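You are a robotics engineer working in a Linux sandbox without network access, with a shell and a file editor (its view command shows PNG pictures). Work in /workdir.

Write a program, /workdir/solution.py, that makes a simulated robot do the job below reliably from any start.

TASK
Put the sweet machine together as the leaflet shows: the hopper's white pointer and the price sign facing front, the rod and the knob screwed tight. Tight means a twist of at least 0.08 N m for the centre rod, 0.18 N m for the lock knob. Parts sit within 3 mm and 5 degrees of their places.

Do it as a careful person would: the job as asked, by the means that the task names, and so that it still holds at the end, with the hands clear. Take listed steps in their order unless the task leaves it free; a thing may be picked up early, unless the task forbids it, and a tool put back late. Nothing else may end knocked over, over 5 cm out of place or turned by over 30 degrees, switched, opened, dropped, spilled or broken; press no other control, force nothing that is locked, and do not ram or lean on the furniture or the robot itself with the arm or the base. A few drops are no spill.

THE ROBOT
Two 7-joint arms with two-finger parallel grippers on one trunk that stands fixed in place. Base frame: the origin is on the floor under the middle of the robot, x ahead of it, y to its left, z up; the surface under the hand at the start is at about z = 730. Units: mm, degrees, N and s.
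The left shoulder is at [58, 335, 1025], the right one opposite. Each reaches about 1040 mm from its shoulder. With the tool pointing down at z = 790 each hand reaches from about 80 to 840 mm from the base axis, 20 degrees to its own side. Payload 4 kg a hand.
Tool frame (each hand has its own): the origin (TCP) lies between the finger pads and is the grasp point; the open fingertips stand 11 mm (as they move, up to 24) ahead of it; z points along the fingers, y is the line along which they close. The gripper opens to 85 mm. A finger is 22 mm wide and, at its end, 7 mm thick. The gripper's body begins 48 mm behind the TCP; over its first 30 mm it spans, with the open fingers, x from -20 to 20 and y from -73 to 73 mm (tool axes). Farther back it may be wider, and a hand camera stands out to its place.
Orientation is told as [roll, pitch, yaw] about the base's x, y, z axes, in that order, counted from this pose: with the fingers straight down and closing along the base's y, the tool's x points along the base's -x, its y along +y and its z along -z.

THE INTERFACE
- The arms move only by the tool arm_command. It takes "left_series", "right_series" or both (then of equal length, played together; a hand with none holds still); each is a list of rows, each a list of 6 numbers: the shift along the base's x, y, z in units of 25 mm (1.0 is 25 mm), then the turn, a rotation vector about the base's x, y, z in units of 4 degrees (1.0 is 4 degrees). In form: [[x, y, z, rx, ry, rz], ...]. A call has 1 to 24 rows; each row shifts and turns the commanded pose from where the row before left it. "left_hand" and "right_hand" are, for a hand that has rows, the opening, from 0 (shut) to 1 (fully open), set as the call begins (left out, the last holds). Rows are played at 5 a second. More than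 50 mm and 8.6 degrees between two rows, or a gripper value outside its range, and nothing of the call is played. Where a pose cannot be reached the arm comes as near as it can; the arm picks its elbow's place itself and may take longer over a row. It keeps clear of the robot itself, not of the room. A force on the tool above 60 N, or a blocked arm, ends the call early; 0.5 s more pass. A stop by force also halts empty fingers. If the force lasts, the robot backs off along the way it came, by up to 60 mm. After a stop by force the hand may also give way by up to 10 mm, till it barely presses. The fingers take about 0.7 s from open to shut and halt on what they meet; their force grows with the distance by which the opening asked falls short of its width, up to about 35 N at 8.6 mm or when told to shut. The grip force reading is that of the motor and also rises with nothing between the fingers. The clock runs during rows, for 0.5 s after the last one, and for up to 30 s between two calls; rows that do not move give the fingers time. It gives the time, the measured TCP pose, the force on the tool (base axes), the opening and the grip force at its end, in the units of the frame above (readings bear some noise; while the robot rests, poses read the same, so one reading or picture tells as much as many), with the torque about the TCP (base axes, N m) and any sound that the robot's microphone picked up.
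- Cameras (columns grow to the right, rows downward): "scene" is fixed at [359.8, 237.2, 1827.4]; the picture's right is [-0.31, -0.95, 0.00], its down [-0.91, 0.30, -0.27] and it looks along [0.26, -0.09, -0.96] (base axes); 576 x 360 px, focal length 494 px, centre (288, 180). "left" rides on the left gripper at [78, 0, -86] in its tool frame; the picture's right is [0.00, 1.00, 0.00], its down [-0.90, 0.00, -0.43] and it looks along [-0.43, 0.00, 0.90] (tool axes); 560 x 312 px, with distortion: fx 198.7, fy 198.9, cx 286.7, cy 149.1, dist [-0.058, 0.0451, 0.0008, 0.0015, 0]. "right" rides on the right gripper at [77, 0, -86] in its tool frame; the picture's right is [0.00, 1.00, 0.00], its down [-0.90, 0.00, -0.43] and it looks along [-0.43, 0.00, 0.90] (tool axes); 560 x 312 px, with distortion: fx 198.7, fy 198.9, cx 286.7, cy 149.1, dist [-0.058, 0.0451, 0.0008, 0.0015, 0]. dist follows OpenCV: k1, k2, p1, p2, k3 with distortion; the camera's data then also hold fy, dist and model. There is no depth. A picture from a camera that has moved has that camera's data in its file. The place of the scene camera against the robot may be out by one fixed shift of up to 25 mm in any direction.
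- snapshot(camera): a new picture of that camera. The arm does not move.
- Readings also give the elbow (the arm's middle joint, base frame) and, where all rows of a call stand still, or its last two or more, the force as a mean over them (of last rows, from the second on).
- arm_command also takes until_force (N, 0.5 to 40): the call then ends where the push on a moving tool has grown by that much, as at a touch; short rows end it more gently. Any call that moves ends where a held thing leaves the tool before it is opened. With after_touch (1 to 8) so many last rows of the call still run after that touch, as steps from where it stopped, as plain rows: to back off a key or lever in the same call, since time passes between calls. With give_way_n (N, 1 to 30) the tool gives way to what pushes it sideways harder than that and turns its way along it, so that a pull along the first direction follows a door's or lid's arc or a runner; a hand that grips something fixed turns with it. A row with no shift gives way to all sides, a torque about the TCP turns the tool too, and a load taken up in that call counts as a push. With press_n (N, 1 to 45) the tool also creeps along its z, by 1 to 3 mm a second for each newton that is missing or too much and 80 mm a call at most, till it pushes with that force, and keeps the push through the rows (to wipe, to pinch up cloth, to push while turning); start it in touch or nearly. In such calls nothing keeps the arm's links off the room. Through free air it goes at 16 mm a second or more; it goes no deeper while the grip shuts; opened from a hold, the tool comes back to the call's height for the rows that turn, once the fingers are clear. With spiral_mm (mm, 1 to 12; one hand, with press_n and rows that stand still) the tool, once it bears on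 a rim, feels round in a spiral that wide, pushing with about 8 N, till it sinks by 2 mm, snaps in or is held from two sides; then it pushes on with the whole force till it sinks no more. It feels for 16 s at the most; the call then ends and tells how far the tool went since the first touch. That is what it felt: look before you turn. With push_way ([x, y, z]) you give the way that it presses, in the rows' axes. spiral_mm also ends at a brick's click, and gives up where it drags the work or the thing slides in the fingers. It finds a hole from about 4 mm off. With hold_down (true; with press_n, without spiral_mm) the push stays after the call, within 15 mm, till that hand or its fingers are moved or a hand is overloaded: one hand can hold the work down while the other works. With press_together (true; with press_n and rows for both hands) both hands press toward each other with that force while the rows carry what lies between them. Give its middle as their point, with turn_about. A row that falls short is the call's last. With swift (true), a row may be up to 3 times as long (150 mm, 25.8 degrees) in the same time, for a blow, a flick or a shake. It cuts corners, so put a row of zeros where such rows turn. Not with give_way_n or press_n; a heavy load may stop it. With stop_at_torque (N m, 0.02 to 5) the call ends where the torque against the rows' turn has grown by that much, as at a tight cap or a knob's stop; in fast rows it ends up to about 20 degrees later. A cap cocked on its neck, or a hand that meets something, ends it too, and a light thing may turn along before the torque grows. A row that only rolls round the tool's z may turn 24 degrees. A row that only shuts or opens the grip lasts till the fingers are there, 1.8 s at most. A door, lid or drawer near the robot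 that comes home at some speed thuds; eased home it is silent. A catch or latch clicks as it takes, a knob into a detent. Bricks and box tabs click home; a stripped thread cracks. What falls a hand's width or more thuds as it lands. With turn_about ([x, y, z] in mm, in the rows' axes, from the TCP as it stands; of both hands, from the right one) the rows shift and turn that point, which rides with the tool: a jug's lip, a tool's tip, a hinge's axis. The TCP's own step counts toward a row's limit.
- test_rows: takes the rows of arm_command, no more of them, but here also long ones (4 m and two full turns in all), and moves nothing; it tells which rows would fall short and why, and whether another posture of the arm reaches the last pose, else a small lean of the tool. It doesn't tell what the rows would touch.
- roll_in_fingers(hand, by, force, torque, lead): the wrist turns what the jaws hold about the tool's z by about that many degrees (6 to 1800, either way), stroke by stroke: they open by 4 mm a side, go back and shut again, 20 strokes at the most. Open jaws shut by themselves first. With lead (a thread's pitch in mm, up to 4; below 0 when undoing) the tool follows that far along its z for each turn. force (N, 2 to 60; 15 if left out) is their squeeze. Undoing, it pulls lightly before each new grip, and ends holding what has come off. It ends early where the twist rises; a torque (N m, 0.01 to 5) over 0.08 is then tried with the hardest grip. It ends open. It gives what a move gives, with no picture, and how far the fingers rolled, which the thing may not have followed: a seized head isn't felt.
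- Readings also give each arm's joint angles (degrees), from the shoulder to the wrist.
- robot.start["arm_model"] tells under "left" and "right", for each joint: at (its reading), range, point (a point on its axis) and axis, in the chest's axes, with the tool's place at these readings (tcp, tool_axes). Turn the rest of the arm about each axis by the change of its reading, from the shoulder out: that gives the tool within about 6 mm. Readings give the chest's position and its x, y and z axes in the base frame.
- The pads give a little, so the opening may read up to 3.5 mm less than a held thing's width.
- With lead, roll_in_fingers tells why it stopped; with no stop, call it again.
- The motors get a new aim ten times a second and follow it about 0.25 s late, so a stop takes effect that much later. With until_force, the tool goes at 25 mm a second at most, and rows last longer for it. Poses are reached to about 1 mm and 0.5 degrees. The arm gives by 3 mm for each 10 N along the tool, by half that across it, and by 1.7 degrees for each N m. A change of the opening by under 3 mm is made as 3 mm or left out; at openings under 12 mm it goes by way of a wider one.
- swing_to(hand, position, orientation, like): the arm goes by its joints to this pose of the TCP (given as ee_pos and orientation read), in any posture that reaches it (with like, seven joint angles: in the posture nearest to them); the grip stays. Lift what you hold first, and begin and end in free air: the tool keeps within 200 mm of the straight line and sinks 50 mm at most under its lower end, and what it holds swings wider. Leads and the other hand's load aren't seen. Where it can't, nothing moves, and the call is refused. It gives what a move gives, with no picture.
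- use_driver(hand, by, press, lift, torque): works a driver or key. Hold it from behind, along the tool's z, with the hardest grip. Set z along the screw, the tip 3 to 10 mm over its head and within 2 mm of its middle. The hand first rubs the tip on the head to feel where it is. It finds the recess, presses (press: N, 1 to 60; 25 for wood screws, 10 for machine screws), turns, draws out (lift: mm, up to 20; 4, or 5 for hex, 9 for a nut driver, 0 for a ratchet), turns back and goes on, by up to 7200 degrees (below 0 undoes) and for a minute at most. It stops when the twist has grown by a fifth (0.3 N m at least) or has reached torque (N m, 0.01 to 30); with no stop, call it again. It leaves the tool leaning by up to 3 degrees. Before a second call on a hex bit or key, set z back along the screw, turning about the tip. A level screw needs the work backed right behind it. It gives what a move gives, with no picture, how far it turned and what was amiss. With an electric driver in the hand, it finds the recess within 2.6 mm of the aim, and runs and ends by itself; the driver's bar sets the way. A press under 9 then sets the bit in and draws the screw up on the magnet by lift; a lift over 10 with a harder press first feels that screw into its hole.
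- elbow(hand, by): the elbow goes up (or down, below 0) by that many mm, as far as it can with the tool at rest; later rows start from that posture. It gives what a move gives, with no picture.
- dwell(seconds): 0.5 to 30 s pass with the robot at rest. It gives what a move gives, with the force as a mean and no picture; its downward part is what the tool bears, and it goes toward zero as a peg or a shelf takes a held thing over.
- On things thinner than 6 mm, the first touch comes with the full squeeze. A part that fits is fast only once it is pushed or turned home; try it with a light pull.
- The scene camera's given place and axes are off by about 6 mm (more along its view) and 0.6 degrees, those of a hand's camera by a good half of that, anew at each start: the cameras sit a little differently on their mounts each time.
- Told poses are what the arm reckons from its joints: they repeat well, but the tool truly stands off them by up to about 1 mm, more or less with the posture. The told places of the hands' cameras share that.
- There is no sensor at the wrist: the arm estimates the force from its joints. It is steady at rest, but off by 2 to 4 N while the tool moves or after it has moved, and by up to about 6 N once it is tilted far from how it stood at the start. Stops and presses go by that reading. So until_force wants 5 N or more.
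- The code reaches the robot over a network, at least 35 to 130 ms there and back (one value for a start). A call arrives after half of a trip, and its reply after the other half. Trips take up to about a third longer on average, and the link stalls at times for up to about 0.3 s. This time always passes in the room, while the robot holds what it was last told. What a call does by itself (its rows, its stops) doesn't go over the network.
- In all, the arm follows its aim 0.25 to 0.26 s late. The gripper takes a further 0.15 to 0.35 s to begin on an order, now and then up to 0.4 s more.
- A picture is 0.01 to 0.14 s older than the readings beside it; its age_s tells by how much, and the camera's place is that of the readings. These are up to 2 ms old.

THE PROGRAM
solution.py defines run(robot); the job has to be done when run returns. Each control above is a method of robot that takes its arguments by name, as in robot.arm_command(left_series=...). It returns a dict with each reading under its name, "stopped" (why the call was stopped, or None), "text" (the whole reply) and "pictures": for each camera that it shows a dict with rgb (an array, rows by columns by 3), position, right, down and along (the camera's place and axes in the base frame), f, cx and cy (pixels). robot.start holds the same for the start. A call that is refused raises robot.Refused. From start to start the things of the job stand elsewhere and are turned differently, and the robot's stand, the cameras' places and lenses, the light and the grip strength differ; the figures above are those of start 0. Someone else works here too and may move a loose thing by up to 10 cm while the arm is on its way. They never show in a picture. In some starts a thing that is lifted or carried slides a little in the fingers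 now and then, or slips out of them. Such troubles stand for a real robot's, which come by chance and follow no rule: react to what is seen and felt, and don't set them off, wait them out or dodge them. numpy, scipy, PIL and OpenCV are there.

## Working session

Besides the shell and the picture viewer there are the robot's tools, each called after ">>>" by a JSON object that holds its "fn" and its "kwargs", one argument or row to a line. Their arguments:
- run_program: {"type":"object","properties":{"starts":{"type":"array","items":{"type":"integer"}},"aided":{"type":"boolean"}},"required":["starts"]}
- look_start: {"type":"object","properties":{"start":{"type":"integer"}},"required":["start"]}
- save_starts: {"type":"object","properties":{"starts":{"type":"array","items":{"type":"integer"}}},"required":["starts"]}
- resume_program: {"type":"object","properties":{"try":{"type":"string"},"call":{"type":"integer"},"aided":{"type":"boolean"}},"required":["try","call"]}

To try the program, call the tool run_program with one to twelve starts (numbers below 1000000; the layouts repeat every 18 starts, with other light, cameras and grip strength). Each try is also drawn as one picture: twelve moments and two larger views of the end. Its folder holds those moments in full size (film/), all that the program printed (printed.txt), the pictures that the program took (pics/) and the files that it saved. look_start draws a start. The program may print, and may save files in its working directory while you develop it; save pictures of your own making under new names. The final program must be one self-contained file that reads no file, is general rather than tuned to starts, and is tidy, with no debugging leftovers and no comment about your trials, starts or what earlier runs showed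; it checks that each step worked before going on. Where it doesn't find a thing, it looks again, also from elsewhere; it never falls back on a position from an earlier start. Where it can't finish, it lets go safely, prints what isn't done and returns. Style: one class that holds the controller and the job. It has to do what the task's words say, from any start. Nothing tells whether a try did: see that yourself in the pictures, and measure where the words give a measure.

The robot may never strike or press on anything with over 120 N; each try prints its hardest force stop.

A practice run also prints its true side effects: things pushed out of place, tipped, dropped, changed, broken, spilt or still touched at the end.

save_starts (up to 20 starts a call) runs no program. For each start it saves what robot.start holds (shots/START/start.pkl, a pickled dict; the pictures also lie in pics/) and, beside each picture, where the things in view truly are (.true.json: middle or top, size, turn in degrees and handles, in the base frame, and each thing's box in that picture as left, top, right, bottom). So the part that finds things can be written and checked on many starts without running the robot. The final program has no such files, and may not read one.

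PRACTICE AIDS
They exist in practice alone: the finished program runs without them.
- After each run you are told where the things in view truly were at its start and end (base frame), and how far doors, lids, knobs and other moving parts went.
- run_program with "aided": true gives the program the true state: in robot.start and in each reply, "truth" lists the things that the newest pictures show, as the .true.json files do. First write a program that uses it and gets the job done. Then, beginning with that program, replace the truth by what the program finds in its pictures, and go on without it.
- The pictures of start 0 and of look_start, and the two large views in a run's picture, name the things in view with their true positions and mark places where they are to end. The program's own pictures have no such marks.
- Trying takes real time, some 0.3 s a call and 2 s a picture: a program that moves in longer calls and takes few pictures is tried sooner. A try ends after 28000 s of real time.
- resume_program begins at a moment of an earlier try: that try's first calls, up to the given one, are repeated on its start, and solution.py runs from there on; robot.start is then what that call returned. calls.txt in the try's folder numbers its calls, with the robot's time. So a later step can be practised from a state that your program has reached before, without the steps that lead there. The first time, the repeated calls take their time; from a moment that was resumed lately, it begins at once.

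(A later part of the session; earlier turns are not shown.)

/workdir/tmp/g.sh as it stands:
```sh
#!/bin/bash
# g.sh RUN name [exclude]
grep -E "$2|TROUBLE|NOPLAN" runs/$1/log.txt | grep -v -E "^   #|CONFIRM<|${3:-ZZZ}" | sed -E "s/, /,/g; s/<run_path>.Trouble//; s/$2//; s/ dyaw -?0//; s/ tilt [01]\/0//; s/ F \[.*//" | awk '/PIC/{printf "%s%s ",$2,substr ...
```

```bash
cd /workdir && sed -n 1,440p dev/g_ctl.py
```

```text
# ---------------------------------------------------------------- the robot and the job

SURVEY = np.array([(520, 440), (700, 330), (480, 220), (660, 90), (480, -40)])
USUAL_POSTURE = [-27, 15, 0, 90, 0, 75, 0]
THREAD = 6 * 360
PITCH = 1.0


class Trouble(Exception):
    """A step did not work."""


class Assembler:
    def __init__(self, robot):
        self.robot = robot
        self.state = dict(robot.start)
        self.arms = {hand: make_arm(robot.start["arm_model"][hand], robot.start["chest position"]) for hand in HANDS}
        self.aims = {hand: self.tool(hand) for hand in HANDS}
        self.cameras = {hand: Record(error=np.zeros(7)) for hand in HANDS}
        self.parts = catalogue()
        self.things = fixtures() | self.parts
        self.poses = {}  # of the things on the table
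        self.seated = {}  # the poses of the mounted parts in the base's frame
        self.doubtful = []  # mounted parts that did not pass their check
        self.missing = {}  # where things that have to be found again were last
        self.ghosts = []  # (name, pose) where a part seemed to lie but could not be taken
        self.held = None
        self.working = "left"
        self.parked = set()
        self.table = None  # an outline within which there is table for sure

    # ------------------------------------------------------------ moving

    def call(self, control, **arguments):
        try:
            reply = getattr(self.robot, control)(**arguments)
        except self.robot.Refused as refusal:
            raise Trouble(f"refused: {refusal}") from refusal
        self.state.update(reply)
        return reply

    def tool(self, hand):
        pose = shift(*self.state[hand + "_ee_pos"])
        pose[:3, :3] = Rotation.from_euler("xyz", self.state[hand + "_orientation"], degrees=True).as_matrix()
        return pose @ DOWN

    def opening(self, hand):
        return self.state[hand + "_opening"]

    def play(self, hand, poses, opening=None, **options):
        """Takes the tool through the poses; gives why it stopped early, if it did."""
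        rows = [(difference(a, b) / [25, 25, 25, 4, 4, 4]).tolist() for a, b in zip([self.aims[hand]] + poses, poses)]
        if opening is not None:
            options[hand + "_hand"] = float(np.clip(opening / 85, 0, 1))
        size = int(np.ceil(len(rows) / np.ceil(len(rows) / 24)))
        for first in range(0, len(rows), size):
            reply = self.call("arm_command", **{hand + "_series": rows[first:first + size]}, **options)
            stop = reply["stopped"] or (any("out of reach" in key for key in reply) and "fell short")
            self.aims[hand] = self.tool(hand) if stop else poses[min(first + size, len(rows)) - 1]
            if stop and "left the tool" in stop:
                raise Trouble("it slipped from the fingers")
            if stop:
                return stop
        return None

    def glide(self, hand, target, step=30.0, angle=6.0, **options):
        start = self.aims[hand]
        change = difference(start, target)
        count = max(1, int(np.ceil(max(norm(change[:3]) / step, norm(change[3:]) / angle))))
        poses = []
        for share in np.arange(1, count + 1) / count:
            pose = twist(change * share)
            pose[:3, :3] = pose[:3, :3] @ start[:3, :3]
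            poses.append(shift(*start[:3, 3]) @ pose)
        return self.play(hand, poses, **options)

    def rest(self, hand):
        """Lets the arm come to rest and counts further moves from where it truly stands."""
        self.call("dwell", seconds=0.5)
        self.aims[hand] = self.tool(hand)

    def settle(self, hand, target, within=0.4, tries=3):
        """Brings the tool onto a near target, as exactly as it goes."""
        for _ in range(tries):
            error = difference(self.tool(hand), target)
            if norm(error[:3]) < within and norm(error[3:]) < within:
                return
            self.glide(hand, target, step=5, until_force=12)
            self.rest(hand)

    def lower(self, hand, goal, beyond, force=6):
        """Lowers the tool gently to the goal, or beyond, till it touches; gives how far it stays over the goal."""
        self.glide(hand, shift(z=-beyond) @ goal, step=1.0, until_force=force)
        self.rest(hand)
        return self.tool(hand)[2, 3] - goal[2, 3]

    def grip(self, hand, opening):
        self.play(hand, [self.aims[hand]], opening)
        return self.opening(hand)

    def placed(self, without=None):
        """The bodies on the table and in the machine, with their poses."""
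        poses = dict(self.poses)
        if "base" in poses and without != "base":
            poses |= {name: poses["base"] @ seat for name, seat in self.seated.items()}
        return [(self.things[name].body, pose) for name, pose in poses.items() if name != without]

    def laden(self, hand):
        return bool(self.held) and self.held.hand == hand

    def held_pose(self):
        return self.tool(self.held.hand) @ self.held.offset

    def load(self, hand):
        """The bodies that move with the tool, with their poses in it."""
        load = [(gripper_shape(round(self.opening(hand))), np.eye(4))]
        if self.laden(hand):
            load.append((self.parts[self.held.name].body, self.held.offset))
        return load

    def obstacles(self, hand):
        """What is in this hand's way, the other hand and its forearm included."""
        other = other_hand(hand)
        tool = self.tool(other)
        wrist = tool[:3, 3] - self.arms[other].hand * tool[:3, 2]
        way = unit(np.array(self.state[other + "_elbow"]) - wrist)
        forearm = shift(*wrist) @ turn("z", heading(way)) @ turn("y", np.degrees(np.arccos(way[2])))
        return self.placed() + [(body, tool @ offset) for body, offset in self.load(other)] + [
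            (LIMB, forearm), (LIMB, tool @ shift(z=-470))]

    def wound_up(self, hand):
        """Whether the arm has left its usual posture, in which the elbow is up and the wrist bent down."""
        _, shoulder, swivel, _, forearm, wrist, _ = self.state[hand + "_joint angles"]
        return shoulder < -20 or abs(swivel) > 95 or abs(forearm) > 135 or wrist < -25

    def unwind(self, hand):
        """Lifts the tool high over the table and swings the arm back into its usual posture."""
        for inward in (0, 60, 60):
            here = self.aims[hand]
            way = unit(parking(hand)[:2, 3] - here[:2, 3]) * inward
            if here[2, 3] < TABLE + 340:
                raised = within_reach(self.arms[hand], shift(*way, TABLE + 380 - here[2, 3]) @ here, 690)
                self.glide(hand, raised, step=10, until_force=15)
        places = [shift(x, y * side_of(hand), 70) @ parking(hand) for x, y in ((0, 0), (80, -200), (0, -350), (130, 0))]
        for pose in places if self.aims[hand][2, 3] > TABLE + 200 else ():
            angles = Rotation.from_matrix((pose @ DOWN)[:3, :3]).as_euler("xyz", degrees=True)
            with contextlib.suppress(Trouble):
                self.call("swing_to", hand=hand, position=pose[:3, 3].tolist(), orientation=angles.tolist(),
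                          like=USUAL_POSTURE)
                break
        self.rest(hand)

    def travel(self, hand, target, opening=None):
        """Goes to the target through free air, and opens the fingers there if they are empty."""
        self.parked.discard(hand)
        for attempt in range(3):
            if attempt == 2 or self.wound_up(hand):
                self.unwind(hand)
            roll = self.state[hand + "_joint angles"][6] * self.arms[hand].roll_sign
            poses = route(self.arms[hand], self.aims[hand], roll, target, self.load(hand), self.obstacles(hand))
            if poses is None:
                raise Trouble(f"no free way for the {hand} hand")
            stop = self.play(hand, poses + [target])
            if stop not in (None, "fell short"):
                raise Trouble(stop)
            if stop or abs(self.state[hand + "_joint angles"][2]) > 40:
                self.call("elbow", hand=hand, by=200)
                self.aims[hand] = self.tool(hand)
            if stop is None:
                if opening is not None and not self.laden(hand) and abs(opening - self.opening(hand)) > 3:
                    self.grip(hand, opening)
                return
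        raise Trouble(f"the {hand} hand does not get there")

    def park(self, hand):
        self.travel(hand, parking(hand), 85)
        self.parked.add(hand)

    def use(self, hand):
        """Makes room for this hand to work."""
        if other_hand(hand) not in self.parked:
            self.park(other_hand(hand))
        self.working = hand

    # ------------------------------------------------------------ looking

    def view_in(self, reply, hand):
        return make_view(reply["pictures"][hand], self.cameras[hand], self.tool(hand), self.opening(hand))

    def look(self, hand):
        self.rest(hand)
        return self.view_in(self.call("snapshot", camera=hand), hand)

    def viewpoints(self, hand, point, span, leans=range(-20, 51, 10)):
        """Free tool poses that show the point from about that far, one for each side, the easiest first."""
        found, obstacles = [], self.obstacles(hand)
        for facing in range(0, 360, 30):
            poses = np.array([looking_at(point, facing, lean, span + more) for more in (0, 40, 80) for lean in leans])
            costs = strain(self.arms[hand], poses) + [more + (lean / 30) ** 2 for more in range(3) for lean in leans]
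            for cost, pose in sorted(zip(costs, poses), key=lambda pair: pair[0]):
                if np.isfinite(cost) and room([(gripper_shape(85), pose)], obstacles, 35.0) >= 35:
                    found.append(Record(cost=cost, pose=pose, facing=facing, side=-turn("z", facing)[:3, 0]))
                    break
        return sorted(found, key=lambda viewpoint: viewpoint.cost)

    def look_round(self, point, span, count, hand=None):
        """Views of the point from several sides."""
        if hand is None:
            hand = min(HANDS, key=lambda hand: norm(point - self.arms[hand].shoulder) - 100 * (hand == self.working)
                       + 500 * self.laden(hand))
        self.use(hand)
        viewpoints = self.viewpoints(hand, point, span, range(-10, 51, 10))
        chosen, views = viewpoints[:1], []
        while len(chosen) < min(count, len(viewpoints)):
            chosen.append(max(viewpoints, key=lambda one: min(
                abs(wrap(one.facing - other.facing)) or -np.inf for other in chosen) - 8 * one.cost))
        for viewpoint in sorted(chosen, key=lambda one: to_coordinates(self.arms[hand], one.pose)[5]):
            with contextlib.suppress(Trouble):
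                self.travel(hand, viewpoint.pose, 85)
                views.append(self.look(hand))
        return views

    def look_from(self, hand, point, sides, span, leans):
        """A view of the point from as near one of the sides as the hand gets; the idle hand keeps to its own half."""
        viewpoints = [one for one in self.viewpoints(hand, point, span, leans)
                      if hand == self.working or one.side[1] * side_of(hand) > 0.4]
        views = []
        for viewpoint in sorted(viewpoints, key=lambda one: one.cost - 6 * np.dot(sides, one.side).max())[:3]:
            with contextlib.suppress(Trouble):
                self.travel(hand, viewpoint.pose, 85)
                views.append(self.look(hand))
                break
        if hand != self.working:
            self.use(self.working)
        return views

    def scan(self, offset=(0, 0)):
        """Views of the whole table from high up."""
        views = []
        for hand in HANDS:
            self.use(hand)
            side = side_of(hand)
            for x, y in (SURVEY + offset) * [1, side] + [0, min(60 * side, 0)]:
                self.travel(hand, within_reach(self.arms[hand], looking_at((x, y, TABLE), 90 * side, 18, 430)), 85)
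                views.append(self.look(hand))
        return views

    # ------------------------------------------------------------ finding things

    def survey(self):
        """Finds the base, corrects the cameras' mounts on it, and finds all else."""
        for offset in ((0, 0), (-40, 20), (30, -30)):
            views = [self.view_in(self.robot.start, hand) for hand in HANDS if not any(offset)] + self.scan(offset)
            sheets = [lay_out(view, WORKTOP, 6.0) for view in views]
            for name in ("base", "leaflet"):
                self.poses[name] = self.candidates(name, sheets)[0][1]
            if self.calibrate(views):
                break
            print("base: it is not where it was; looking again")
        else:
            raise LookupError("the base is not found")
        sheets = [lay_out(view, WORKTOP, 3.0) for view in views]
        found = {}
        for name in SEARCH_ORDER:
            found[name] = self.candidates(name, sheets)
            self.poses[name] = found[name][0][1]
        for name in SEARCH_ORDER:
            if not self.decide(name, found[name], views):
                self.missing[name] = found[name][0][1]
        self.table = cv2.convexHull(np.float32(np.vstack(
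            [apply(pose, body.corners)[:, :2] for body, pose in self.placed("leaflet")])))

    def calibrate(self, views):
        """Fits the base's pose and the cameras' errors together. Tells whether all close views agree with them."""
        guess, body, close = upright(self.poses["base"]), self.things["base"].body, []
        for hand in HANDS[::-1]:
            close += self.look_round(apply(guess, [20, -25, 40]), 260, 4, hand)
        views = views + close

        def place(x):
            self.cameras["left"].error, self.cameras["right"].error = x[3:10], x[10:]
            return [guess @ shift(*x[:2]) @ turn("z", x[2])] * len(views)

        x, _ = fit([(view, body, ()) for view in views], place, [10, 10, 5] + [3, 3, 4, 0.4, 0.4, 0.4, 0.3] * 2,
                   (4, 4, 3, 3, 2, 2, 1.5, 1.5, 1, 1, 0.8, 0.8))
        shares = [refine([view], body, place(x)[0], (), (0.3,) * 6, (1, 0.8))[1] for view in close]
        agreed = min(shares, default=0) > 0.33
        self.poses["base"] = place(x * agreed)[0]
        return agreed

    def candidates(self, name, sheets):
        """The poses at which the sheets seem to show the thing, each with its score, the best first."""
        thing, found = self.things[name], []
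        lost = apply(self.missing[name], thing.body.middle) if name in self.missing.keys() & self.parts else None
        guesses = [((1.6 if lost is None else 1.25) - abs(x) / 200, self.poses["block"] @ shift(x) @ berth, RESTING)
                   for berth in thing.berths if "block" in self.poses
                   for x in ((0, -14, 14, -28, 28) if len(thing.berths) > 1 else (0,))]
        guesses += [(1.0, self.missing[name], RESTING)] if name in self.missing else []
        if lost is not None and norm((lost - self.poses["base"][:3, 3])[:2]) < 200:
            guesses += [(1.0, self.poses["base"] @ shift(z=height) @ thing.seat @ turn("z", angle), PERCHED)
                        for height in (0, 7) for angle in range(0, int(thing.period), 180 if thing.keyed else 15)]
        for score, pose in search(sheets, thing, self.placed(name), guesses, lost):
            failures = sum(other == name and alike(pose, ghost) and apart(thing.body, pose, ghost) < 12
                           for other, ghost in self.ghosts)
            found.append((score * 0.8 ** failures, pose))
        return sorted(found, key=lambda pair: -pair[0])

    def candidates_near(self, name, views, point, radius):
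        sheets = [lay_out(view, point[:2] + [[-radius], [radius]], 3.0) for view in views]
        return self.candidates(name, sheets) if views else []

    def decide(self, name, found, views, least=0.36):
        """Settles on one of the candidates, after closer looks if they leave a doubt. Tells whether there was one."""
        thing, looked, closer = self.things[name], [], []
        if convincing(thing, found) and self.orient(name, found[0][1], views):
            return True
        for score, pose in found:
            middle = apply(pose, thing.body.middle)
            if len(looked) < 3 and score > 0.6 * found[0][0] and all(norm(middle - other) > 50 for other in looked):
                looked.append(middle)
                self.poses[name] = pose
                views = self.look_round(middle, 240, 3)
                radius = norm(thing.body.high - thing.body.low) + middle[2] - TABLE
                near = self.candidates_near(name, views, middle, radius)
                closer += [(0.7 * better + 0.3 * max(score, better / 2), pose, views) for better, pose in near[:1]]
                if near and near[0][0] > 0.52:
                    break
        self.poses.pop(name, None)
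        score, pose, views = max(closer, key=lambda entry: entry[0], default=(0, None, None))
        if score > least:
            self.orient(name, pose, views)
        return score > least

    def orient(self, name, pose, views):
        """Notes the thing's pose, choosing among its twins by its badge. Tells whether no doubt is left."""
        thing = self.things[name]
        self.poses[name] = pose
        if not thing.badge:
            return True
        before = self.missing.get(name, pose)
        twins = sorted((pose @ twin for twin in thing.badge.twins), key=lambda twin: norm(difference(before, twin)[3:]))
        shown = [badge_shown(views, thing, twin, self.placed(name)) for twin in twins]
        self.poses[name] = twins[likeliest_twin(shown)]
        return max(shown) > 0.1

    def truer_twin(self, name, pose, views, cover=()):
        """How the part is turned from this pose, if its badge shows that it is."""
        part = self.parts[name]
        twins = part.badge.twins if part.badge else ()
        shown = [badge_shown(views, part, pose @ twin, [*cover, *self.placed(name)]) for twin in twins]
        return twins[likeliest_twin(shown)] if twins and likeliest_twin(shown) else None

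    def gone(self, name, point, views):
        """Whether the thing lay near the point, but the views of that place show it shifted or not at all."""
        body, pose, others = self.things[name].body, self.poses[name], self.placed(name)
        if norm((apply(pose, body.middle) - point)[:2]) > 220:
            return False
        _, share = refine(views, body, pose, others, (1, 1, 0.5, 0.5, 0.5, 1.5))
        seen, better = refine(views, body, pose, others, RESTING, (5, 4, 3, 2, 1.5, 1, 1, 0.8))
        shifted = better > share - 0.03 and apart(body, seen, pose) > 3.5
        return share > 0 and (shifted or share < 0.33 * body.clarity)

    def relocate(self, name, neighbours=True):
        """Looks for a missing thing round where it was last, then all over the table; and after its neighbours."""
        last = np.r_[apply(self.missing[name], self.things[name].body.middle)[:2], TABLE + 20]
        views = self.look_round(last, 340, 3)
        moved_too = [other for other in SEARCH_ORDER
                     if neighbours and other in self.poses and self.gone(other, last, views)]
        self.missing |= {other: self.poses.pop(other) for other in moved_too}
        for other in moved_too:
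            self.relocate(other, False)
        done = self.decide(name, self.candidates_near(name, views, last, 210), views)
        for offset, least in (((0, 0), 0.36), ((-130, 60), 0.33), ((70, -60), 0.28)):
            if not done:
                views = self.scan(offset)
                found = self.candidates(name, [lay_out(view, WORKTOP, 3.0) for view in views])
                done = self.decide(name, found, views, least)
        if not done:
            raise LookupError(f"the {name} is not found")
        del self.missing[name]

    def relocate_base(self):
        for span in (340, 420):
            middle = apply(self.missing["base"], [20, -25, 40])
            views = self.look_round(middle, span, 4)
            fits = [self.machine_in(views, guess) for _, guess in self.candidates_near("base", views, middle, 260)[:5]]
            base, share = max(fits, key=lambda pair: pair[1], default=(None, 0))
            if share > 0.38:
                self.poses["base"] = base
                del self.missing["base"]
                return
        raise LookupError("the base is not found")

    def confirm(self, name, pose, views, cover):
        """A part's pose, refined from near views; the last of them has to show it where it is expected."""
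        part, others = self.parts[name], cover + self.placed(name)
        berths = [shift(z=TABLE) @ berth for berth in part.berths]
        resting = any(alike(pose @ twin, rest) for rest in part.rests + part.tumbles + berths
                      for twin in (part.badge.twins if part.badge else [np.eye(4)]))
        seen, _ = refine(views, part.body, pose, others, RESTING if resting else PERCHED, (5, 4, 3, 2, 1.5, 1, 1))
        _, share = refine(views[-1:], part.body, seen, others, (0.5,) * 6, (1.5, 1.2))
        if share < 0.4 * part.body.clarity or apart(part.body, seen, pose) > 8:
            raise Trouble("it is not where it was")
        self.mind_badge(name, seen, views, cover)
        return seen

    def mind_badge(self, name, pose, views, cover):
        """Gives up the step if the part, held or about to be taken, proves to be turned otherwise than thought."""
        twin = self.truer_twin(name, pose, views, cover)
        if twin is None:
            return
        if self.held:
            held = self.held
            held.offset, held.origin = held.offset @ twin, None if held.origin is None else held.origin @ twin
            held.grasp = Record(**vars(held.grasp) | dict(pose=inverse(twin) @ held.grasp.pose))
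        else:
            self.missing[name] = pose @ twin
        raise Trouble("it is the other way round")

    def machine_in(self, views, guess, cover=()):
        """The base's pose as the views show it and the parts on it, and the share of their edges met."""
        items = [(self.things["base"].body, np.eye(4))]
        items += [(self.parts[name].body, seat) for name, seat in self.seated.items()]
        base = upright(guess)
        sightings = [(view, body, [*cover, *((other, base @ seat) for other, seat in items if other is not body)])
                     for view in views for body, _ in items]

        def place(x):
            return [base @ twist([*x[:3], 0, 0, x[3]]) @ seat for _, seat in items] * len(views)

        x, share = fit(sightings, place, (2, 2, 0.7, 1), (4, 3, 2, 1.5, 1, 1, 0.8))
        return base @ twist([*x[:3], 0, 0, x[3]]), share

    def measure(self, name, pose, views, pivot, prior, starts, cover=(), carried=()):
        """Fits the machine and a part at it. Gives the part's pose as the first view has it, and the lesser share.

        The part may have moved about the pivot, a pose, by about the prior from one of the starts.
        carried are views in which it lay in the same fingers as in the first, but elsewhere.
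```

```bash
cd /workdir && sed -n 440,871p dev/g_ctl.py
```

```text
        carried are views in which it lay in the same fingers as in the first, but elsewhere.
        """
        body, cover = self.parts[name].body, list(cover)
        bases, shares = zip(*(self.machine_in([view], self.poses["base"], cover + [(body, pose)]) for view in views))
        if max(shares) > 0.25:
            self.poses["base"] = bases[0]
        elif len(views) > 1:
            self.missing["base"] = self.poses["base"]
            raise Trouble("the base is not where it was")
        frames = [base @ inverse(bases[0]) for base in bases] + [view.tool @ inverse(views[0].tool) for view in carried]
        sightings = [(view, body, cover * (view.camera is not views[0].camera) + self.placed(name))
                     for view in [*views, *carried]]
        pose, share = fit_part(sightings, frames, pose, pivot, prior, starts, bool(self.held))
        return pose, min(share, max(shares))

    def look_aside(self, hand):
        """A view from close by, which shows the held part against another background."""
        here, load, obstacles = self.aims[hand], self.load(hand), self.placed()
        aside = max((shift(*way) @ here for way in itertools.product((-18, 18), (-18, 18), (30, 5))), key=lambda pose: (
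            room([(body, pose @ offset) for body, offset in load], obstacles, 12.0) - strain(self.arms[hand], pose)))
        self.glide(hand, aside, step=5, until_force=10)
        view = self.look(hand)
        self.glide(hand, here, step=5, until_force=10)
        return view

    def slides(self):
        """How the held part may have moved in the fingers, the way back to the planned grasp included."""
        return SLIDES + [difference(np.eye(4), inverse(self.held.offset @ self.held.grasp.pose))]

    def measure_held(self, afresh=False, helped=False):
        """Finds how the part lies in the fingers and where the machine is, with the other hand's help if need be.

        Afresh, it has to hang free.
        """
        held, part = self.held, self.parts[self.held.name]
        carried = [self.look_aside(held.hand)] if afresh else []
        views, tool = [self.look(held.hand)], self.tool(held.hand)
        sides = [way * tool[:3, 1] - 0.4 * self.poses["base"][:3, 1] for way in (-1, 1)]
        for span, leans in ((230, (-45, -35, -25)), (260, (-20, -10))):
            if helped and len(views) == 1:
                middle = apply(tool @ held.offset, part.body.middle)
                views += self.look_from(other_hand(held.hand), middle, sides, span, leans)
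        cover = [(gripper_shape(round(self.opening(held.hand))), tool)]
        pose, share = self.measure(held.name, tool @ held.offset, views, tool, (3, 0.7, 3, 1.5, 4, 2.5),
                                   self.slides() if afresh or not part.slim else SLIDES[:1], cover, carried)
        if share < 0.38 and not helped:
            return self.measure_held(afresh, True)
        if share < 0.22:
            raise Trouble("it does not lie in the fingers as it should")
        held.offset = inverse(tool) @ pose
        if norm(difference(inverse(held.grasp.pose), held.offset)[3:]) > 18:
            held.troubles += 1
            raise Trouble("it has swung round in the fingers")
        return self.mind_badge(held.name, pose, views, cover) if helped and part.slim else None

    def review_grip(self):
        """Finds how the part lies in the fingers, away from the machine."""
        held, view = self.held, self.look(self.held.hand)
        seen, _ = fit_part([(view, self.parts[held.name].body, ())], [np.eye(4)], view.tool @ held.offset, view.tool,
                           (2, 0.7, 2, 1.5, 4, 1.5), self.slides())
        held.offset = inverse(view.tool) @ seen

    def inland(self, point):
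        """How far the point lies within the table's known part."""
        return cv2.pointPolygonTest(self.table, point[:2].tolist(), True)

    def free_spots(self, name, near):
        """Places well on the table with room for this part: two near the point, more in the middle."""
        grid = np.array(list(itertools.product(range(250, 850, 15), range(-600, 600, 15), [TABLE + 4])), float)
        body = self.parts[name].body
        radius = norm((body.high - body.low)[:2]) / 2
        inside = np.array([self.inland(point) for point in grid]) - 0.6 * radius
        free = np.min([distance(other.solids, apply(inverse(pose), grid)) for other, pose in self.placed(name)], 0)
        free -= radius
        worth = np.where((free > 15) & (inside > 0), np.minimum(free, 70) + np.minimum(inside, 80) / 2, -np.inf)
        spots = []
        for centre in [near[:2]] * 2 + [(520, -50)] * 4:
            best = np.argmax(worth - norm(grid[:, :2] - centre) / 12)
            if np.isfinite(worth[best]):
                spots.append(grid[best, :2])
                worth[norm(grid - grid[best]) < 100] = -np.inf
        return spots

    # ------------------------------------------------------------ handling parts

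    def take(self, name, step):
        """Takes the part from where it lies, or from the other hand."""
        hand, grasp, giver, cover = step.hand, step.grasp, self.held, []
        if giver:
            self.bring(step.meeting)
            self.review_grip()
            pose, self.working = self.held_pose(), hand
            cover = [(gripper_shape(round(giver.width)), self.tool(giver.hand))]
        else:
            self.use(hand)
            pose = self.poses[name]
        self.travel(hand, pose @ step.approach @ shift(z=-STANDOFF), 85)
        if not giver:
            self.missing[name] = self.poses.pop(name)
        views = [self.look(hand)]
        pose = self.confirm(name, pose, views, cover)
        self.grip(hand, grasp.opening)
        self.glide(hand, pose @ step.approach @ shift(z=-25), step=4, until_force=10)
        pose = self.confirm(name, pose, views + [self.look(hand)], cover)
        self.ghosts += [] if giver else [(name, pose)]
        self.close_on(hand, pose @ step.approach, grasp)
        if giver:
            self.let_go(-STANDOFF * self.tool(giver.hand)[:3, 2])
        else:
            del self.missing[name], self.ghosts[-1]
        self.held = Record(name=name, hand=hand, grasp=grasp, origin=None if giver else pose, width=self.opening(hand),
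                           offset=inverse(step.approach if grasp.width > 20 else grasp.pose), troubles=0)
        if not giver and not self.lift_out(25):
            raise Trouble("it does not come free")

    def close_on(self, hand, target, grasp):
        """Brings the open fingers gently to the target and shuts them on the part."""
        self.settle(hand, target @ shift(z=-25), 0.7, 2)
        self.glide(hand, target, step=2, until_force=8)
        self.rest(hand)
        if norm(difference(self.tool(hand), target)[:3]) > 3 + grasp.slack:
            raise Trouble("the fingers meet something")
        self.settle(hand, target, 0.7, 2)
        if not max(grasp.width - 4.5, 1) < self.grip(hand, grasp.width - 13) < grasp.width + 4:
            raise Trouble("the fingers miss it")

    def over_seat(self, name, pose):
        """How high the part is over its seat; endless if it is not in line with that."""
        x, y, z = apply(inverse(self.poses["base"] @ self.parts[name].seat), pose[:3, 3])
        return z if np.hypot(x, y) < 12 and z > -6 else np.inf

    def threaded(self):
        return self.parts[self.held.name].screwed and self.over_seat(self.held.name, self.held_pose()) < 4.5

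    def lift_out(self, force):
        """Lifts the held part free of the table or the machine, unless it is screwed on. Tells whether that worked."""
        hand, pose = self.held.hand, self.held_pose()
        part = self.parts[self.held.name]
        inside = part.entry + part.hover - self.over_seat(self.held.name, pose)
        rise = max(inside, 5) if np.isfinite(inside) else LIFT
        return self.threaded() or not self.glide(hand, shift(z=rise) @ self.aims[hand], step=4, until_force=force)

    def holding(self):
        return abs(self.opening(self.held.hand) - self.held.width) < min(3, self.held.width / 2)

    def bring(self, pose):
        """Carries the held part to a pose: up first, and away from the table's edge, then across."""
        hand, target = self.held.hand, pose @ inverse(self.held.offset)
        self.use(hand)
        here = self.aims[hand]
        if target[2, 3] > here[2, 3]:
            inward = unit(self.table.mean((0, 1)) - here[:2, 3]) * np.clip(70 - self.inland(here[:2, 3]), 0, 50)
            self.travel(hand, within_reach(self.arms[hand], shift(*inward, target[2, 3] - here[2, 3]) @ here, 722))
        self.travel(hand, target)
        if not self.holding():
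            raise Trouble("it slipped from the fingers")

    def let_go(self, way):
        """Opens the fingers and draws them away by a shift in the base's axes."""
        hand, opening = self.held.hand, self.held.grasp.opening
        self.held = None
        self.grip(hand, opening)
        self.glide(hand, shift(*way) @ self.aims[hand], step=5, until_force=15)

    def put_down(self, pose):
        """Sets the held part on the table, or feels it back into the block."""
        held, chances = self.held, first_chances(0, 0, (1, 1, 0.1))
        self.bring(shift(z=30) @ pose)
        self.review_grip()
        for _ in range(12 if self.parts[held.name].berths else 1):
            x, y, _ = likeliest(chances, False)
            goal = shift(x, y) @ pose @ inverse(held.offset)
            self.glide(held.hand, shift(z=22) @ goal, step=5, until_force=8)
            if self.lower(held.hand, goal, 6.0) < 8:
                break
            chances = after_miss(chances, [(x, y, 0)], False)
        self.poses[held.name] = pose
        self.let_go(-50 * goal[:3, 2])

    def put_back(self):
        """Returns the held part to where it was taken; one from the other hand goes to a free spot."""
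        held, part, pose = self.held, self.parts[self.held.name], self.held.origin
        spots = self.free_spots(held.name, self.held_pose()[:2, 3])
        choices = [[self.poses["block"] @ berth for berth in part.berths if "block" in self.poses]] + [
            [shift(*spot) @ turn("z", angle) @ rest for spot in spots for angle in ALL_ROUND for rest in rests]
            for rests in (part.stands + part.rests + part.tumbles, [lying(part.body, DOWN @ held.offset)])]
        for poses in filter(None, choices):
            if pose is None:
                pose = spare_place(self.arms[held.hand], self.load(held.hand), poses, self.placed())
        if pose is None:
            raise Trouble("there is no place for it")
        self.put_down(pose)
        self.missing[held.name] = self.poses.pop(held.name)
        self.ghosts.append((held.name, pose))

    def put_in(self, step):
        name, hand = self.held.name, self.held.hand
        part = self.parts[name]
        seat = inverse(self.poses["base"]) @ step.target
        again = self.threaded()
        if not again:
            self.bring(shift(z=part.entry + part.hover) @ step.target)
            self.insert(seat, step.drop)
        if part.screwed:
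            self.screw(hand, again)
        self.missing[name] = self.poses["base"] @ seat
        self.let_go((max(part.entry - step.drop, 25) + HOVER) * UP)
        self.check(name, seat, step.drop)

    def insert(self, seat, drop):
        """Lowers the held part to its seat, or drop over it. Where it catches, it is tried again a little aside."""
        held, hand, part = self.held, self.held.hand, self.parts[self.held.name]
        keyed, guided, foot = part.keyed, False, part.body.corners[part.body.corners[:, 2] < 3]
        self.measure_held(True, part.slim)
        self.settle(hand, shift(z=part.entry + part.hover) @ self.poses["base"] @ seat @ inverse(held.offset), 2.0, 1)
        angle = heading((inverse(self.poses["base"] @ seat) @ self.tool(hand))[:2, 0])
        centre = 0.7 * apply(inverse(seat), self.seated[part.host][:3, 3]) * [1, 1, 0] if part.host else 0
        chances = first_chances(centre, angle, (1.5, 0.8, 0.8 if keyed else 0.1))
        caught, home = part.entry + 1, drop + 2.0 if drop else part.leeway
        if part.screwed:
            aside = shift(*4.5 * unit(self.tool(hand)[:2, 1])) @ self.poses["base"] @ seat @ inverse(held.offset)
            self.settle(hand, shift(z=part.entry + 6) @ aside)
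            caught = self.lower(hand, aside, 0.0)
            if abs(caught - part.entry) > 2.5:
                held.offset = inverse(aside) @ shift(z=part.entry - caught) @ aside @ held.offset
                caught = part.entry
            home = caught - 2.3
            self.glide(hand, shift(z=4) @ self.aims[hand])
        for peck in range(28):
            x, y, yaw = likeliest(chances, keyed)
            frame, offset = self.poses["base"] @ seat, held.offset
            goal = frame @ shift(x, y) @ turn("z", yaw) @ inverse(offset)
            self.settle(hand, shift(z=caught + 3) @ goal, tries=2)
            left = self.lower(hand, goal, 0.5 - drop if drop else 3.0, part.push) - 0.05 * peck
            if not self.holding():
                raise Trouble("it slipped from the fingers")
            reached = inverse(frame) @ self.tool(hand)
            if left < home and not part.screwed:
                self.measure_held()
                heights = apply(reached @ held.offset, foot)[:, 2]
                pushed_up = (heights - apply(reached @ offset, foot)[:, 2]).max()
                left = min(left + max(pushed_up - 0.7, 0), heights.max() - 0.5)
            if left < home:
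                return
            tried = difference(np.eye(4), reached @ offset)[[0, 1, 5]]
            if left < part.guided and not guided:
                guided, keyed = True, part.period > 1
                chances = first_chances(tried * [0.7, 0.7, 0], angle, (0.33, 0.33, 1) if keyed else (0.5, 0.5, 0.1))
            chances, caught = after_miss(chances, [(x, y, yaw), tried], keyed, part.play), left + 0.05 * peck
            self.glide(hand, shift(z=3.5) @ self.aims[hand])
            if peck % 5 == 1 and not part.screwed:
                afresh = peck % 10 == 6 and caught > part.entry - 8 and self.lift_out(12)
                self.measure_held(afresh, peck % 10 == 6)
        held.troubles += 1
        raise Trouble("it does not go in")

    def swing_of(self, hand, axis):
        """The turns about the axis, from the tool's pose, between which the hand can go; a multiple of 60 apart."""
        tool, load, obstacles = self.tool(hand), gripper_shape(50), self.placed()
        ends = []
        for way in (-10, 10):
            angle = 0
            while abs(angle) < 300:
                pose = about(axis, angle + way) @ tool
                if strain(self.arms[hand], pose) > 2.6 or room([(load, shift(z=8) @ pose)], obstacles, 5.0) < 3:
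                    break
                angle += way
            ends.append(angle)
        stroke = min((ends[1] - ends[0]) // 60 * 60, 240)
        if not stroke:
            raise Trouble("no room to turn")
        first = np.clip(stroke / 2, ends[0] + stroke, ends[1])
        return first, first - stroke

    def turn_hand(self, hand, start, axis, angles, sink=0.0, step=8.0, **options):
        """Turns the tool, from its start pose, between two angles about the upright axis."""
        count = max(1, int(np.ceil(abs(angles[1] - angles[0]) / step)))
        poses = [shift(z=-sink * share) @ about(axis, angles[0] + (angles[1] - angles[0]) * share) @ start
                 for share in np.arange(1, count + 1) / count]
        return self.play(hand, poses, **options)

    def screw(self, hand, again):
        """Turns the held part down its thread, stroke by stroke, till it stands fast in the fingers or has to."""
        part, start, width = self.parts[self.held.name], self.tool(hand), self.opening(hand)
        axis = (start @ self.held.offset)[:3, 3]
        first, last = self.swing_of(hand, axis)
        height = self.over_seat(self.held.name, self.held_pose())
        angle, turned, twists = 0, THREAD - 360 * max(height, 1) / PITCH if again else 0, []
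        while turned < THREAD + 1400:
            if angle == last:
                self.grip(hand, width + 12)
                self.turn_hand(hand, start, axis, (last, first), step=20, swift=True)
                self.rest(hand)
                self.settle(hand, about(axis, first) @ start, 1.0)
                self.grip(hand, 0)
                if not self.holding():
                    raise Trouble("it is not on its thread")
                angle = first
            step = min(angle - last, 20 if turned > THREAD - 600 else 120)
            sink = step / 360 * PITCH * (turned < THREAD + 180)
            jammed = self.turn_hand(hand, start, axis, (angle, angle - step), sink, stop_at_torque=0.7)
            if jammed and turned < THREAD - 360:
                raise Trouble("it jams on its thread")
            start, angle, turned = shift(z=-sink) @ start, angle - step, turned + step
            if turned > THREAD - 600:
                twists.append(self.state[hand + "_moment"][2])
            spread = part.flats and turned > THREAD - 360 and self.opening(hand) > width + 0.8
            slipping = turned > THREAD + 420 and np.mean(twists[-12:]) > np.mean(twists[:12]) + 0.1
            if jammed or spread or slipping:
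                return

    def check(self, name, seat, drop=0.0):
        """Looks whether the part that was let go sits in its seat; looks from more sides before saying no."""
        part, hand = self.parts[name], self.working
        views = [self.look(hand)]
        for sides in ([(0, -1)], [(1, -0.3), (-1, -0.3)] + [(0.5, 1)] * bool(part.badge)):
            expected = self.poses[name] = self.poses["base"] @ seat
            for side in sides:
                views += self.look_from(hand, apply(expected, part.body.middle), [self.poses["base"][:3, :2] @ side],
                                        200, (-20, -10, 0))
            del self.poses[name]
            pose, share = self.measure(name, expected, views, expected, (1, 1, 2, 2, 2, 2),
                                       MISFITS + [(0, 0, height, 0, 0, 0) for height in np.arange(18, drop + 4, 6)])
            twin = self.truer_twin(name, pose, views)
            pose = pose if twin is None else pose @ twin
            error = difference(*(there @ shift(*part.body.middle) for there in (self.poses["base"] @ seat, pose)))
            sway = apply(inverse(self.poses["base"] @ seat) @ pose, part.body.high * UP)[1]
            sits = (share > 0.3 and norm(error[:3]) < 2.8 and norm(error[3:5]) < 3.8 and abs(error[5]) < 4.5
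                    and abs(sway) < part.sway)
            if sits and (not part.badge or badge_shown(views, part, pose, self.placed(name)) > 0.05):
                break
        if share > 0.3:
            self.poses[name] = pose
            del self.missing[name]
        if not sits:
            raise Trouble("it does not sit right")
        self.seated[name] = inverse(self.poses["base"]) @ self.poses.pop(name)

    # ------------------------------------------------------------ the job

    def get_clear(self, keep=True):
        """After a trouble: draws the hands away. A part that is still held is kept, once, or else put back."""
        for hand in sorted(set(HANDS) - self.parked, key=self.laden):
            self.rest(hand)
            if self.laden(hand):
                self.held.troubles += 1
                with contextlib.suppress(Trouble):
                    if self.holding() and not self.threaded() and self.lift_out(12):
                        if keep and self.held.troubles < 2:
                            return
                        self.put_back()
                self.rest(hand)
            if self.laden(hand):
                if self.holding() and not self.threaded():
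                    with contextlib.suppress(Trouble):
                        self.glide(hand, shift(z=TABLE - self.aims[hand][2, 3]) @ self.aims[hand], 4, until_force=6)
                self.missing[self.held.name], self.held = self.held_pose(), None
            self.grip(hand, self.opening(hand) + 14)
            self.glide(hand, self.aims[hand] @ shift(z=-60), step=5, until_force=15)
            raised = shift(z=max(TABLE + 250 - self.aims[hand][2, 3], 20)) @ self.aims[hand]
            self.glide(hand, within_reach(self.arms[hand], raised), step=20)

    def next_step(self, name):
        """Finds whatever is missing, and plans what to do next with the part."""
        if "base" in self.missing:
            self.relocate_base()
        for thing in SEARCH_ORDER:
            if thing in self.missing:
                self.relocate(thing)
        part, pose = self.parts[name], self.held_pose() if self.held else self.poses[name]
        return plan(self.arms, part, pose, self.poses["base"] @ part.seat, self.free_spots(name, pose[:2, 3]),
                    self.placed(name), self.held)

    def mount(self, name):
        troubles = 0
        for _ in range(40):
            try:
                step = self.next_step(name)
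                if step is None:
                    if not self.held and self.over_seat(name, self.poses[name]) < 5:
                        self.doubtful.append(name)
                        self.seated[name] = inverse(self.poses["base"]) @ self.poses.pop(name)
                        return
                    if not self.held:
                        self.ghosts.append((name, self.poses[name]))
                        self.missing[name] = self.poses.pop(name)
                    raise Trouble("there is no way to go on with it")
                if self.held and self.threaded():
                    step = Record(grasp=None, final=True, target=self.poses["base"] @ self.parts[name].seat, drop=0.0)
                if step.grasp:
                    self.take(name, step)
                elif step.final:
                    self.put_in(step)
                    return
                else:
                    self.put_down(step.target)
            except Trouble as trouble:
                troubles += 1
                if troubles > 10:
                    break
                print(f"{name}: {trouble}; trying again")
                self.get_clear()
        raise LookupError(f"the {name} cannot be mounted")

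    def recheck(self, name):
        """Looks again at a part that only stands in its place, and mounts it anew if it has shifted."""
        self.missing[name] = self.poses["base"] @ self.seated.pop(name)
        try:
            self.check(name, self.parts[name].seat)
        except Trouble as trouble:
            print(f"{name}: {trouble}; trying again")
            self.mount(name)

    def assemble(self):
        try:
            self.survey()
            for name in self.parts:
                self.mount(name)
            for name in ("catch dish", "price sign"):
                self.recheck(name)
            print("The sweet machine is together.")
        except (Trouble, LookupError) as trouble:
            left_over = [name for name in self.parts if name not in self.seated]
            print(f"Stopped: {trouble}. Not mounted:", ", ".join(left_over))
            with contextlib.suppress(Trouble):
                self.get_clear(keep=False)
        if self.doubtful:
            print("Out of reach, and perhaps not quite in place:", ", ".join(self.doubtful))
        try:
            self.park(self.working)
        except Trouble as trouble:
            print("The hand is not parked:", trouble)
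```

```bash
cd /workdir && W=220 tmp/g.sh 027_start37 "price sign" | head -70; for r in 33 35 36 37; do grep "CHECK price" runs/027_start$r/log.txt | cut -c1-250; done
```

```text
  CAND  [(0.59,[538,-447,768],0),(0.56,[538,-448,768],0),(0.33,[541,-438,768],0),(0.22,[588,-738,731],90)]
26r 27r 28r   CAND  [(0.94,[537,-447,767],0),(0.41,[533,-460,767],0),(0.35,[543,-434,767],0),(0.19,[548,-423,768],0)]
DECIDE  True err [-0.0,0.1,-0.3]
PLAN  right  w 3 call 221
51r   CONFIRM  err [0.0,-0.1,-0.2]
52r   CONFIRM  err [0.3,0.1,-0.1]
53r 54r 55l   MEASURE  0.77 step [-0.1,-0.1,0.1,0.2,0.5,-0.0] err [1.0,0.8,0.0] | seen off [0.3,1.0,27.3,0.1,-0.3,0.1] TRUE off [0.8,-0.4,27.0] yaw 0 tilt 0
  LOWER  left -0.2 tried [0.4,0.7,-0.2,-0.1,0.0,-0.4]
56r   MEASURE  0.73 step [-0.3,0.1,0.4,-0.3,-1.4,0.5] err [0.4,2.0,-0.7] tilt 2/0 | seen off [-0.4,0.5,-0.6,-0.4,1.5,-0.7] TRUE off [0.8,-0.4,0.0] yaw -1 tilt 0
57r 58r   MEASURE  0.66 step [0.4,-1.0,-1.5,2.3,0.5,0.1] err [-0.4,1.0,-1.6] dyaw -1 tilt 2/4 | seen off [0.1,-2.3,-1.3,2.3,0.5,-0.1] TRUE off [0.9,-2.4,0.0] yaw 0 tilt 4
59r 60r 61r   MEASURE  0.59 step [0.2,-1.1,-1.1,2.9,0.3,0.3] err [-0.7,0.8,-1.4] tilt 3/4 | seen off [0.3,-2.6,-1.1,2.9,0.3,0.2] TRUE off [0.9,-2.4,0.0] yaw 0 tilt 4
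CHECK  False TRUE off [0.9,-2.4,0.0] yaw 0 tilt 4
TROUBLE : it does not sit right
PLAN  right  w 3 call 281
62r   CONFIRM  err [-0.4,-0.0,-1.4] dyaw -1 tilt 3/4
63r   CONFIRM  err [-0.2,0.3,-1.3] tilt 3/4
64r 65r 66l   MEASURE  0.57 step [0.0,0.7,-0.5,-0.3,-0.7,-0.0] err [0.6,-0.5,-0.7] | seen off [0.0,-0.1,27.3,0.4,-0.7,0.1] TRUE off [-0.2,-0.4,28.0] yaw 0 tilt 0
  LOWER  left -0.4 tried [0.0,0.1,-0.4,-0.3,0.1,0.1]
67r   MEASURE  0.39 step [-0.1,-0.5,-0.0,0.3,-0.0,-0.5] err [0.2,-0.7,-0.4] tilt 1/1 | seen off [0.3,-0.5,-0.6,-0.6,0.1,0.5] TRUE off [-0.2,-0.4,0.0] yaw 0 tilt 1
68r 69r   MEASURE  0.55 step [0.0,-2.1,-1.3,1.9,-0.3,0.2] err [-0.5,-0.2,-1.1] tilt 2/4 | seen off [-0.1,-2.9,-1.1,1.9,-0.3,0.2] TRUE off [-0.1,-2.4,0.0] yaw 0 tilt 4
70r 71r 72r   MEASURE  0.58 step [0.0,-2.0,-0.7,2.2,-0.4,0.1] err [-0.8,-0.1,-0.8] tilt 2/4 | seen off [-0.2,-3.3,-0.7,2.2,-0.4,0.1] TRUE off [-0.1,-2.4,0.0] yaw 0 tilt 4
CHECK  False TRUE off [-0.1,-2.4,0.0] yaw 0 tilt 4
TROUBLE : it does not sit right
PLAN  right  w 3 call 341
73r   CONFIRM  err [-0.5,-0.3,-0.8] dyaw -1 tilt 2/4
74r   CONFIRM  err [-0.4,0.0,-0.8] dyaw -2 tilt 2/4
75r 76r 77l   MEASURE  0.63 step [0.2,0.5,-0.2,-0.3,0.1,-0.3] err [0.4,0.8,0.0] tilt 1/1 | seen off [-1.2,0.7,26.9,0.5,0.3,0.4] TRUE off [-0.2,0.6,27.0] yaw 0 tilt 1
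  LOWER  left -0.4 tried [0.6,0.0,-0.4,-0.4,-0.1,-0.1]
78r   MEASURE  0.42 step [-0.1,-0.3,-0.0,0.2,-0.0,-0.2] err [0.4,-0.1,-0.3] dyaw 1 tilt 1/1 | seen off [0.8,-0.1,-0.6,-0.5,-0.1,0.1] TRUE off [0.8,-0.4,0.0] yaw -1 tilt 1
79r 80r   MEASURE  0.64 step [0.6,1.1,-0.1,-2.4,0.2,0.1] err [0.9,-0.0,0.2] tilt 2/5 | seen off [0.4,2.4,0.2,-2.4,0.2,0.1] TRUE off [0.8,1.6,0.0] yaw 0 tilt 5
81r 82r 83r   MEASURE  0.65 step [0.8,1.1,-0.7,-2.7,-0.2,-0.0] err [1.1,-0.4,-0.7] tilt 3/5 | seen off [0.7,2.6,-0.7,-2.7,-0.2,-0.0] TRUE off [0.8,1.6,0.0] yaw 0 tilt 5
CHECK  False TRUE off [0.8,1.6,0.0] yaw 0 tilt 5
TROUBLE : it does not sit right
PLAN  right  w 3 call 400
84r   CONFIRM  err [0.6,0.3,-0.7] dyaw 1 tilt 3/5
85r   CONFIRM  err [0.7,0.3,-0.6] tilt 3/5
86r 87r 88l   MEASURE  0.68 step [0.2,0.5,0.0,-0.4,-0.2,-0.1] err [0.5,-0.4,-0.3] | seen off [-0.1,0.9,27.5,0.3,-0.4,0.4] TRUE off [-0.2,0.6,28.0] yaw 0 tilt 0
  LOWER  left -0.3 tried [0.1,0.7,-0.3,0.2,-0.1,-0.1]
89r   MEASURE  0.40 step [0.0,-0.3,0.1,-0.1,-0.0,-0.1] err [1.1,-0.5,-0.2] dyaw 1 tilt 0/1 | seen off [-0.1,0.7,-0.6,0.4,-0.2,0.0] TRUE off [-0.2,-0.4,0.0] yaw -1 tilt 1
90r 91r   MEASURE  0.57 step [0.1,-1.4,-1.1,1.5,-0.2,0.2] err [0.2,-0.5,-0.7] tilt 2/3 | seen off [0.2,-2.3,-0.9,1.5,-0.2,0.2] TRUE off [-0.1,-2.4,0.0] yaw 0 tilt 3
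92r 93r 94r   MEASURE  0.58 step [0.4,-1.4,-0.7,1.9,-0.3,-0.0] err [0.0,-0.5,-0.6] tilt 2/3 | seen off [0.2,-2.5,-0.7,1.9,-0.3,-0.0] TRUE off [-0.1,-2.4,0.0] yaw 0 tilt 3
CHECK  False TRUE off [-0.1,-2.4,0.0] yaw 0 tilt 3
TROUBLE : it does not sit right
PLAN  right  w 3 call 460
95r   CONFIRM  err [0.1,-0.8,-0.5] dyaw -1 tilt 2/3
96r   CONFIRM  err [0.2,-0.3,-0.5] tilt 2/3
97r 98r 99l   MEASURE  0.59 step [0.4,0.3,-0.3,-0.1,-0.0,-0.5] err [0.1,0.6,0.7] dyaw 1 | seen off [-0.8,-0.5,27.9,0.1,-0.1,0.2] TRUE off [-0.2,-0.4,27.0] yaw -1 tilt 0
  LOWER  left 0.7 tried [0.2,0.2,0.7,-0.0,-0.1,0.2]
100r   MEASURE  0.49 step [0.3,0.0,0.2,-0.7,-0.1,0.2] err [1.2,0.6,0.3] dyaw 1 | seen off [-0.1,0.6,-0.0,0.7,-0.3,0.0] TRUE off [0.8,-0.4,0.0] yaw -1 tilt 0
101r 102r   MEASURE  0.65 step [0.1,0.4,-0.2,-0.4,-0.2,0.1] err [0.3,-0.6,0.2] tilt 0/2 | seen off [-0.0,0.9,0.2,-0.4,-0.2,0.2] TRUE off [-0.2,0.6,0.0] yaw 0 tilt 2
CHECK  True TRUE off [-0.2,0.6,0.0] yaw 0 tilt 2
TROUBLE : it is not where it was
  MEASURE  0.60 step [0.7,0.0,-0.2,-0.1,0.2,0.3] err [0.7,-0.2,-0.6] tilt 0/4 | seen off [0.2,-1.5,-0.2,-0.1,0.2,-0.0] TRUE off [0.4,-2.4,0.0] yaw 0 tilt 4
CHECK  True TRUE off [0.4,-2.4,0.0] yaw 0 tilt 4
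CHECK price sign True TRUE off [-0.1, -0.6, 0.0] yaw -1 tilt 0
CHECK price sign True TRUE off [-0.1, -1.9, 0.0] yaw 0 tilt 4
CHECK price sign True TRUE off [0.3, -0.5, 0.0] yaw 0 tilt 1
CHECK price sign True TRUE off [-0.7, -0.6, 0.0] yaw 0 tilt 0
CHECK price sign False TRUE off [-0.5, -2.4, 0.0] yaw 0 tilt 3
CHECK price sign False TRUE off [-0.5, -2.4, 0.0] yaw 0 tilt 3
CHECK price sign True TRUE off [-0.1, 0.5, 0.0] yaw 0 tilt 2
CHECK price sign True TRUE off [0.9, 0.4, 0.0] yaw 0 tilt 2
CHECK price sign False TRUE off [0.9, -2.4, 0.0] yaw 0 tilt 4
CHECK price sign False TRUE off [-0.1, -2.4, 0.0] yaw 0 tilt 4
CHECK price sign False TRUE off [0.8, 1.6, 0.0] yaw 0 tilt 5
CHECK price sign False TRUE off [-0.1, -2.4, 0.0] yaw 0 tilt 3
CHECK price sign True TRUE off [-0.2, 0.6, 0.0] yaw 0 tilt 2
CHECK price sign True TRUE off [0.4, -2.4, 0.0] yaw 0 tilt 4
```

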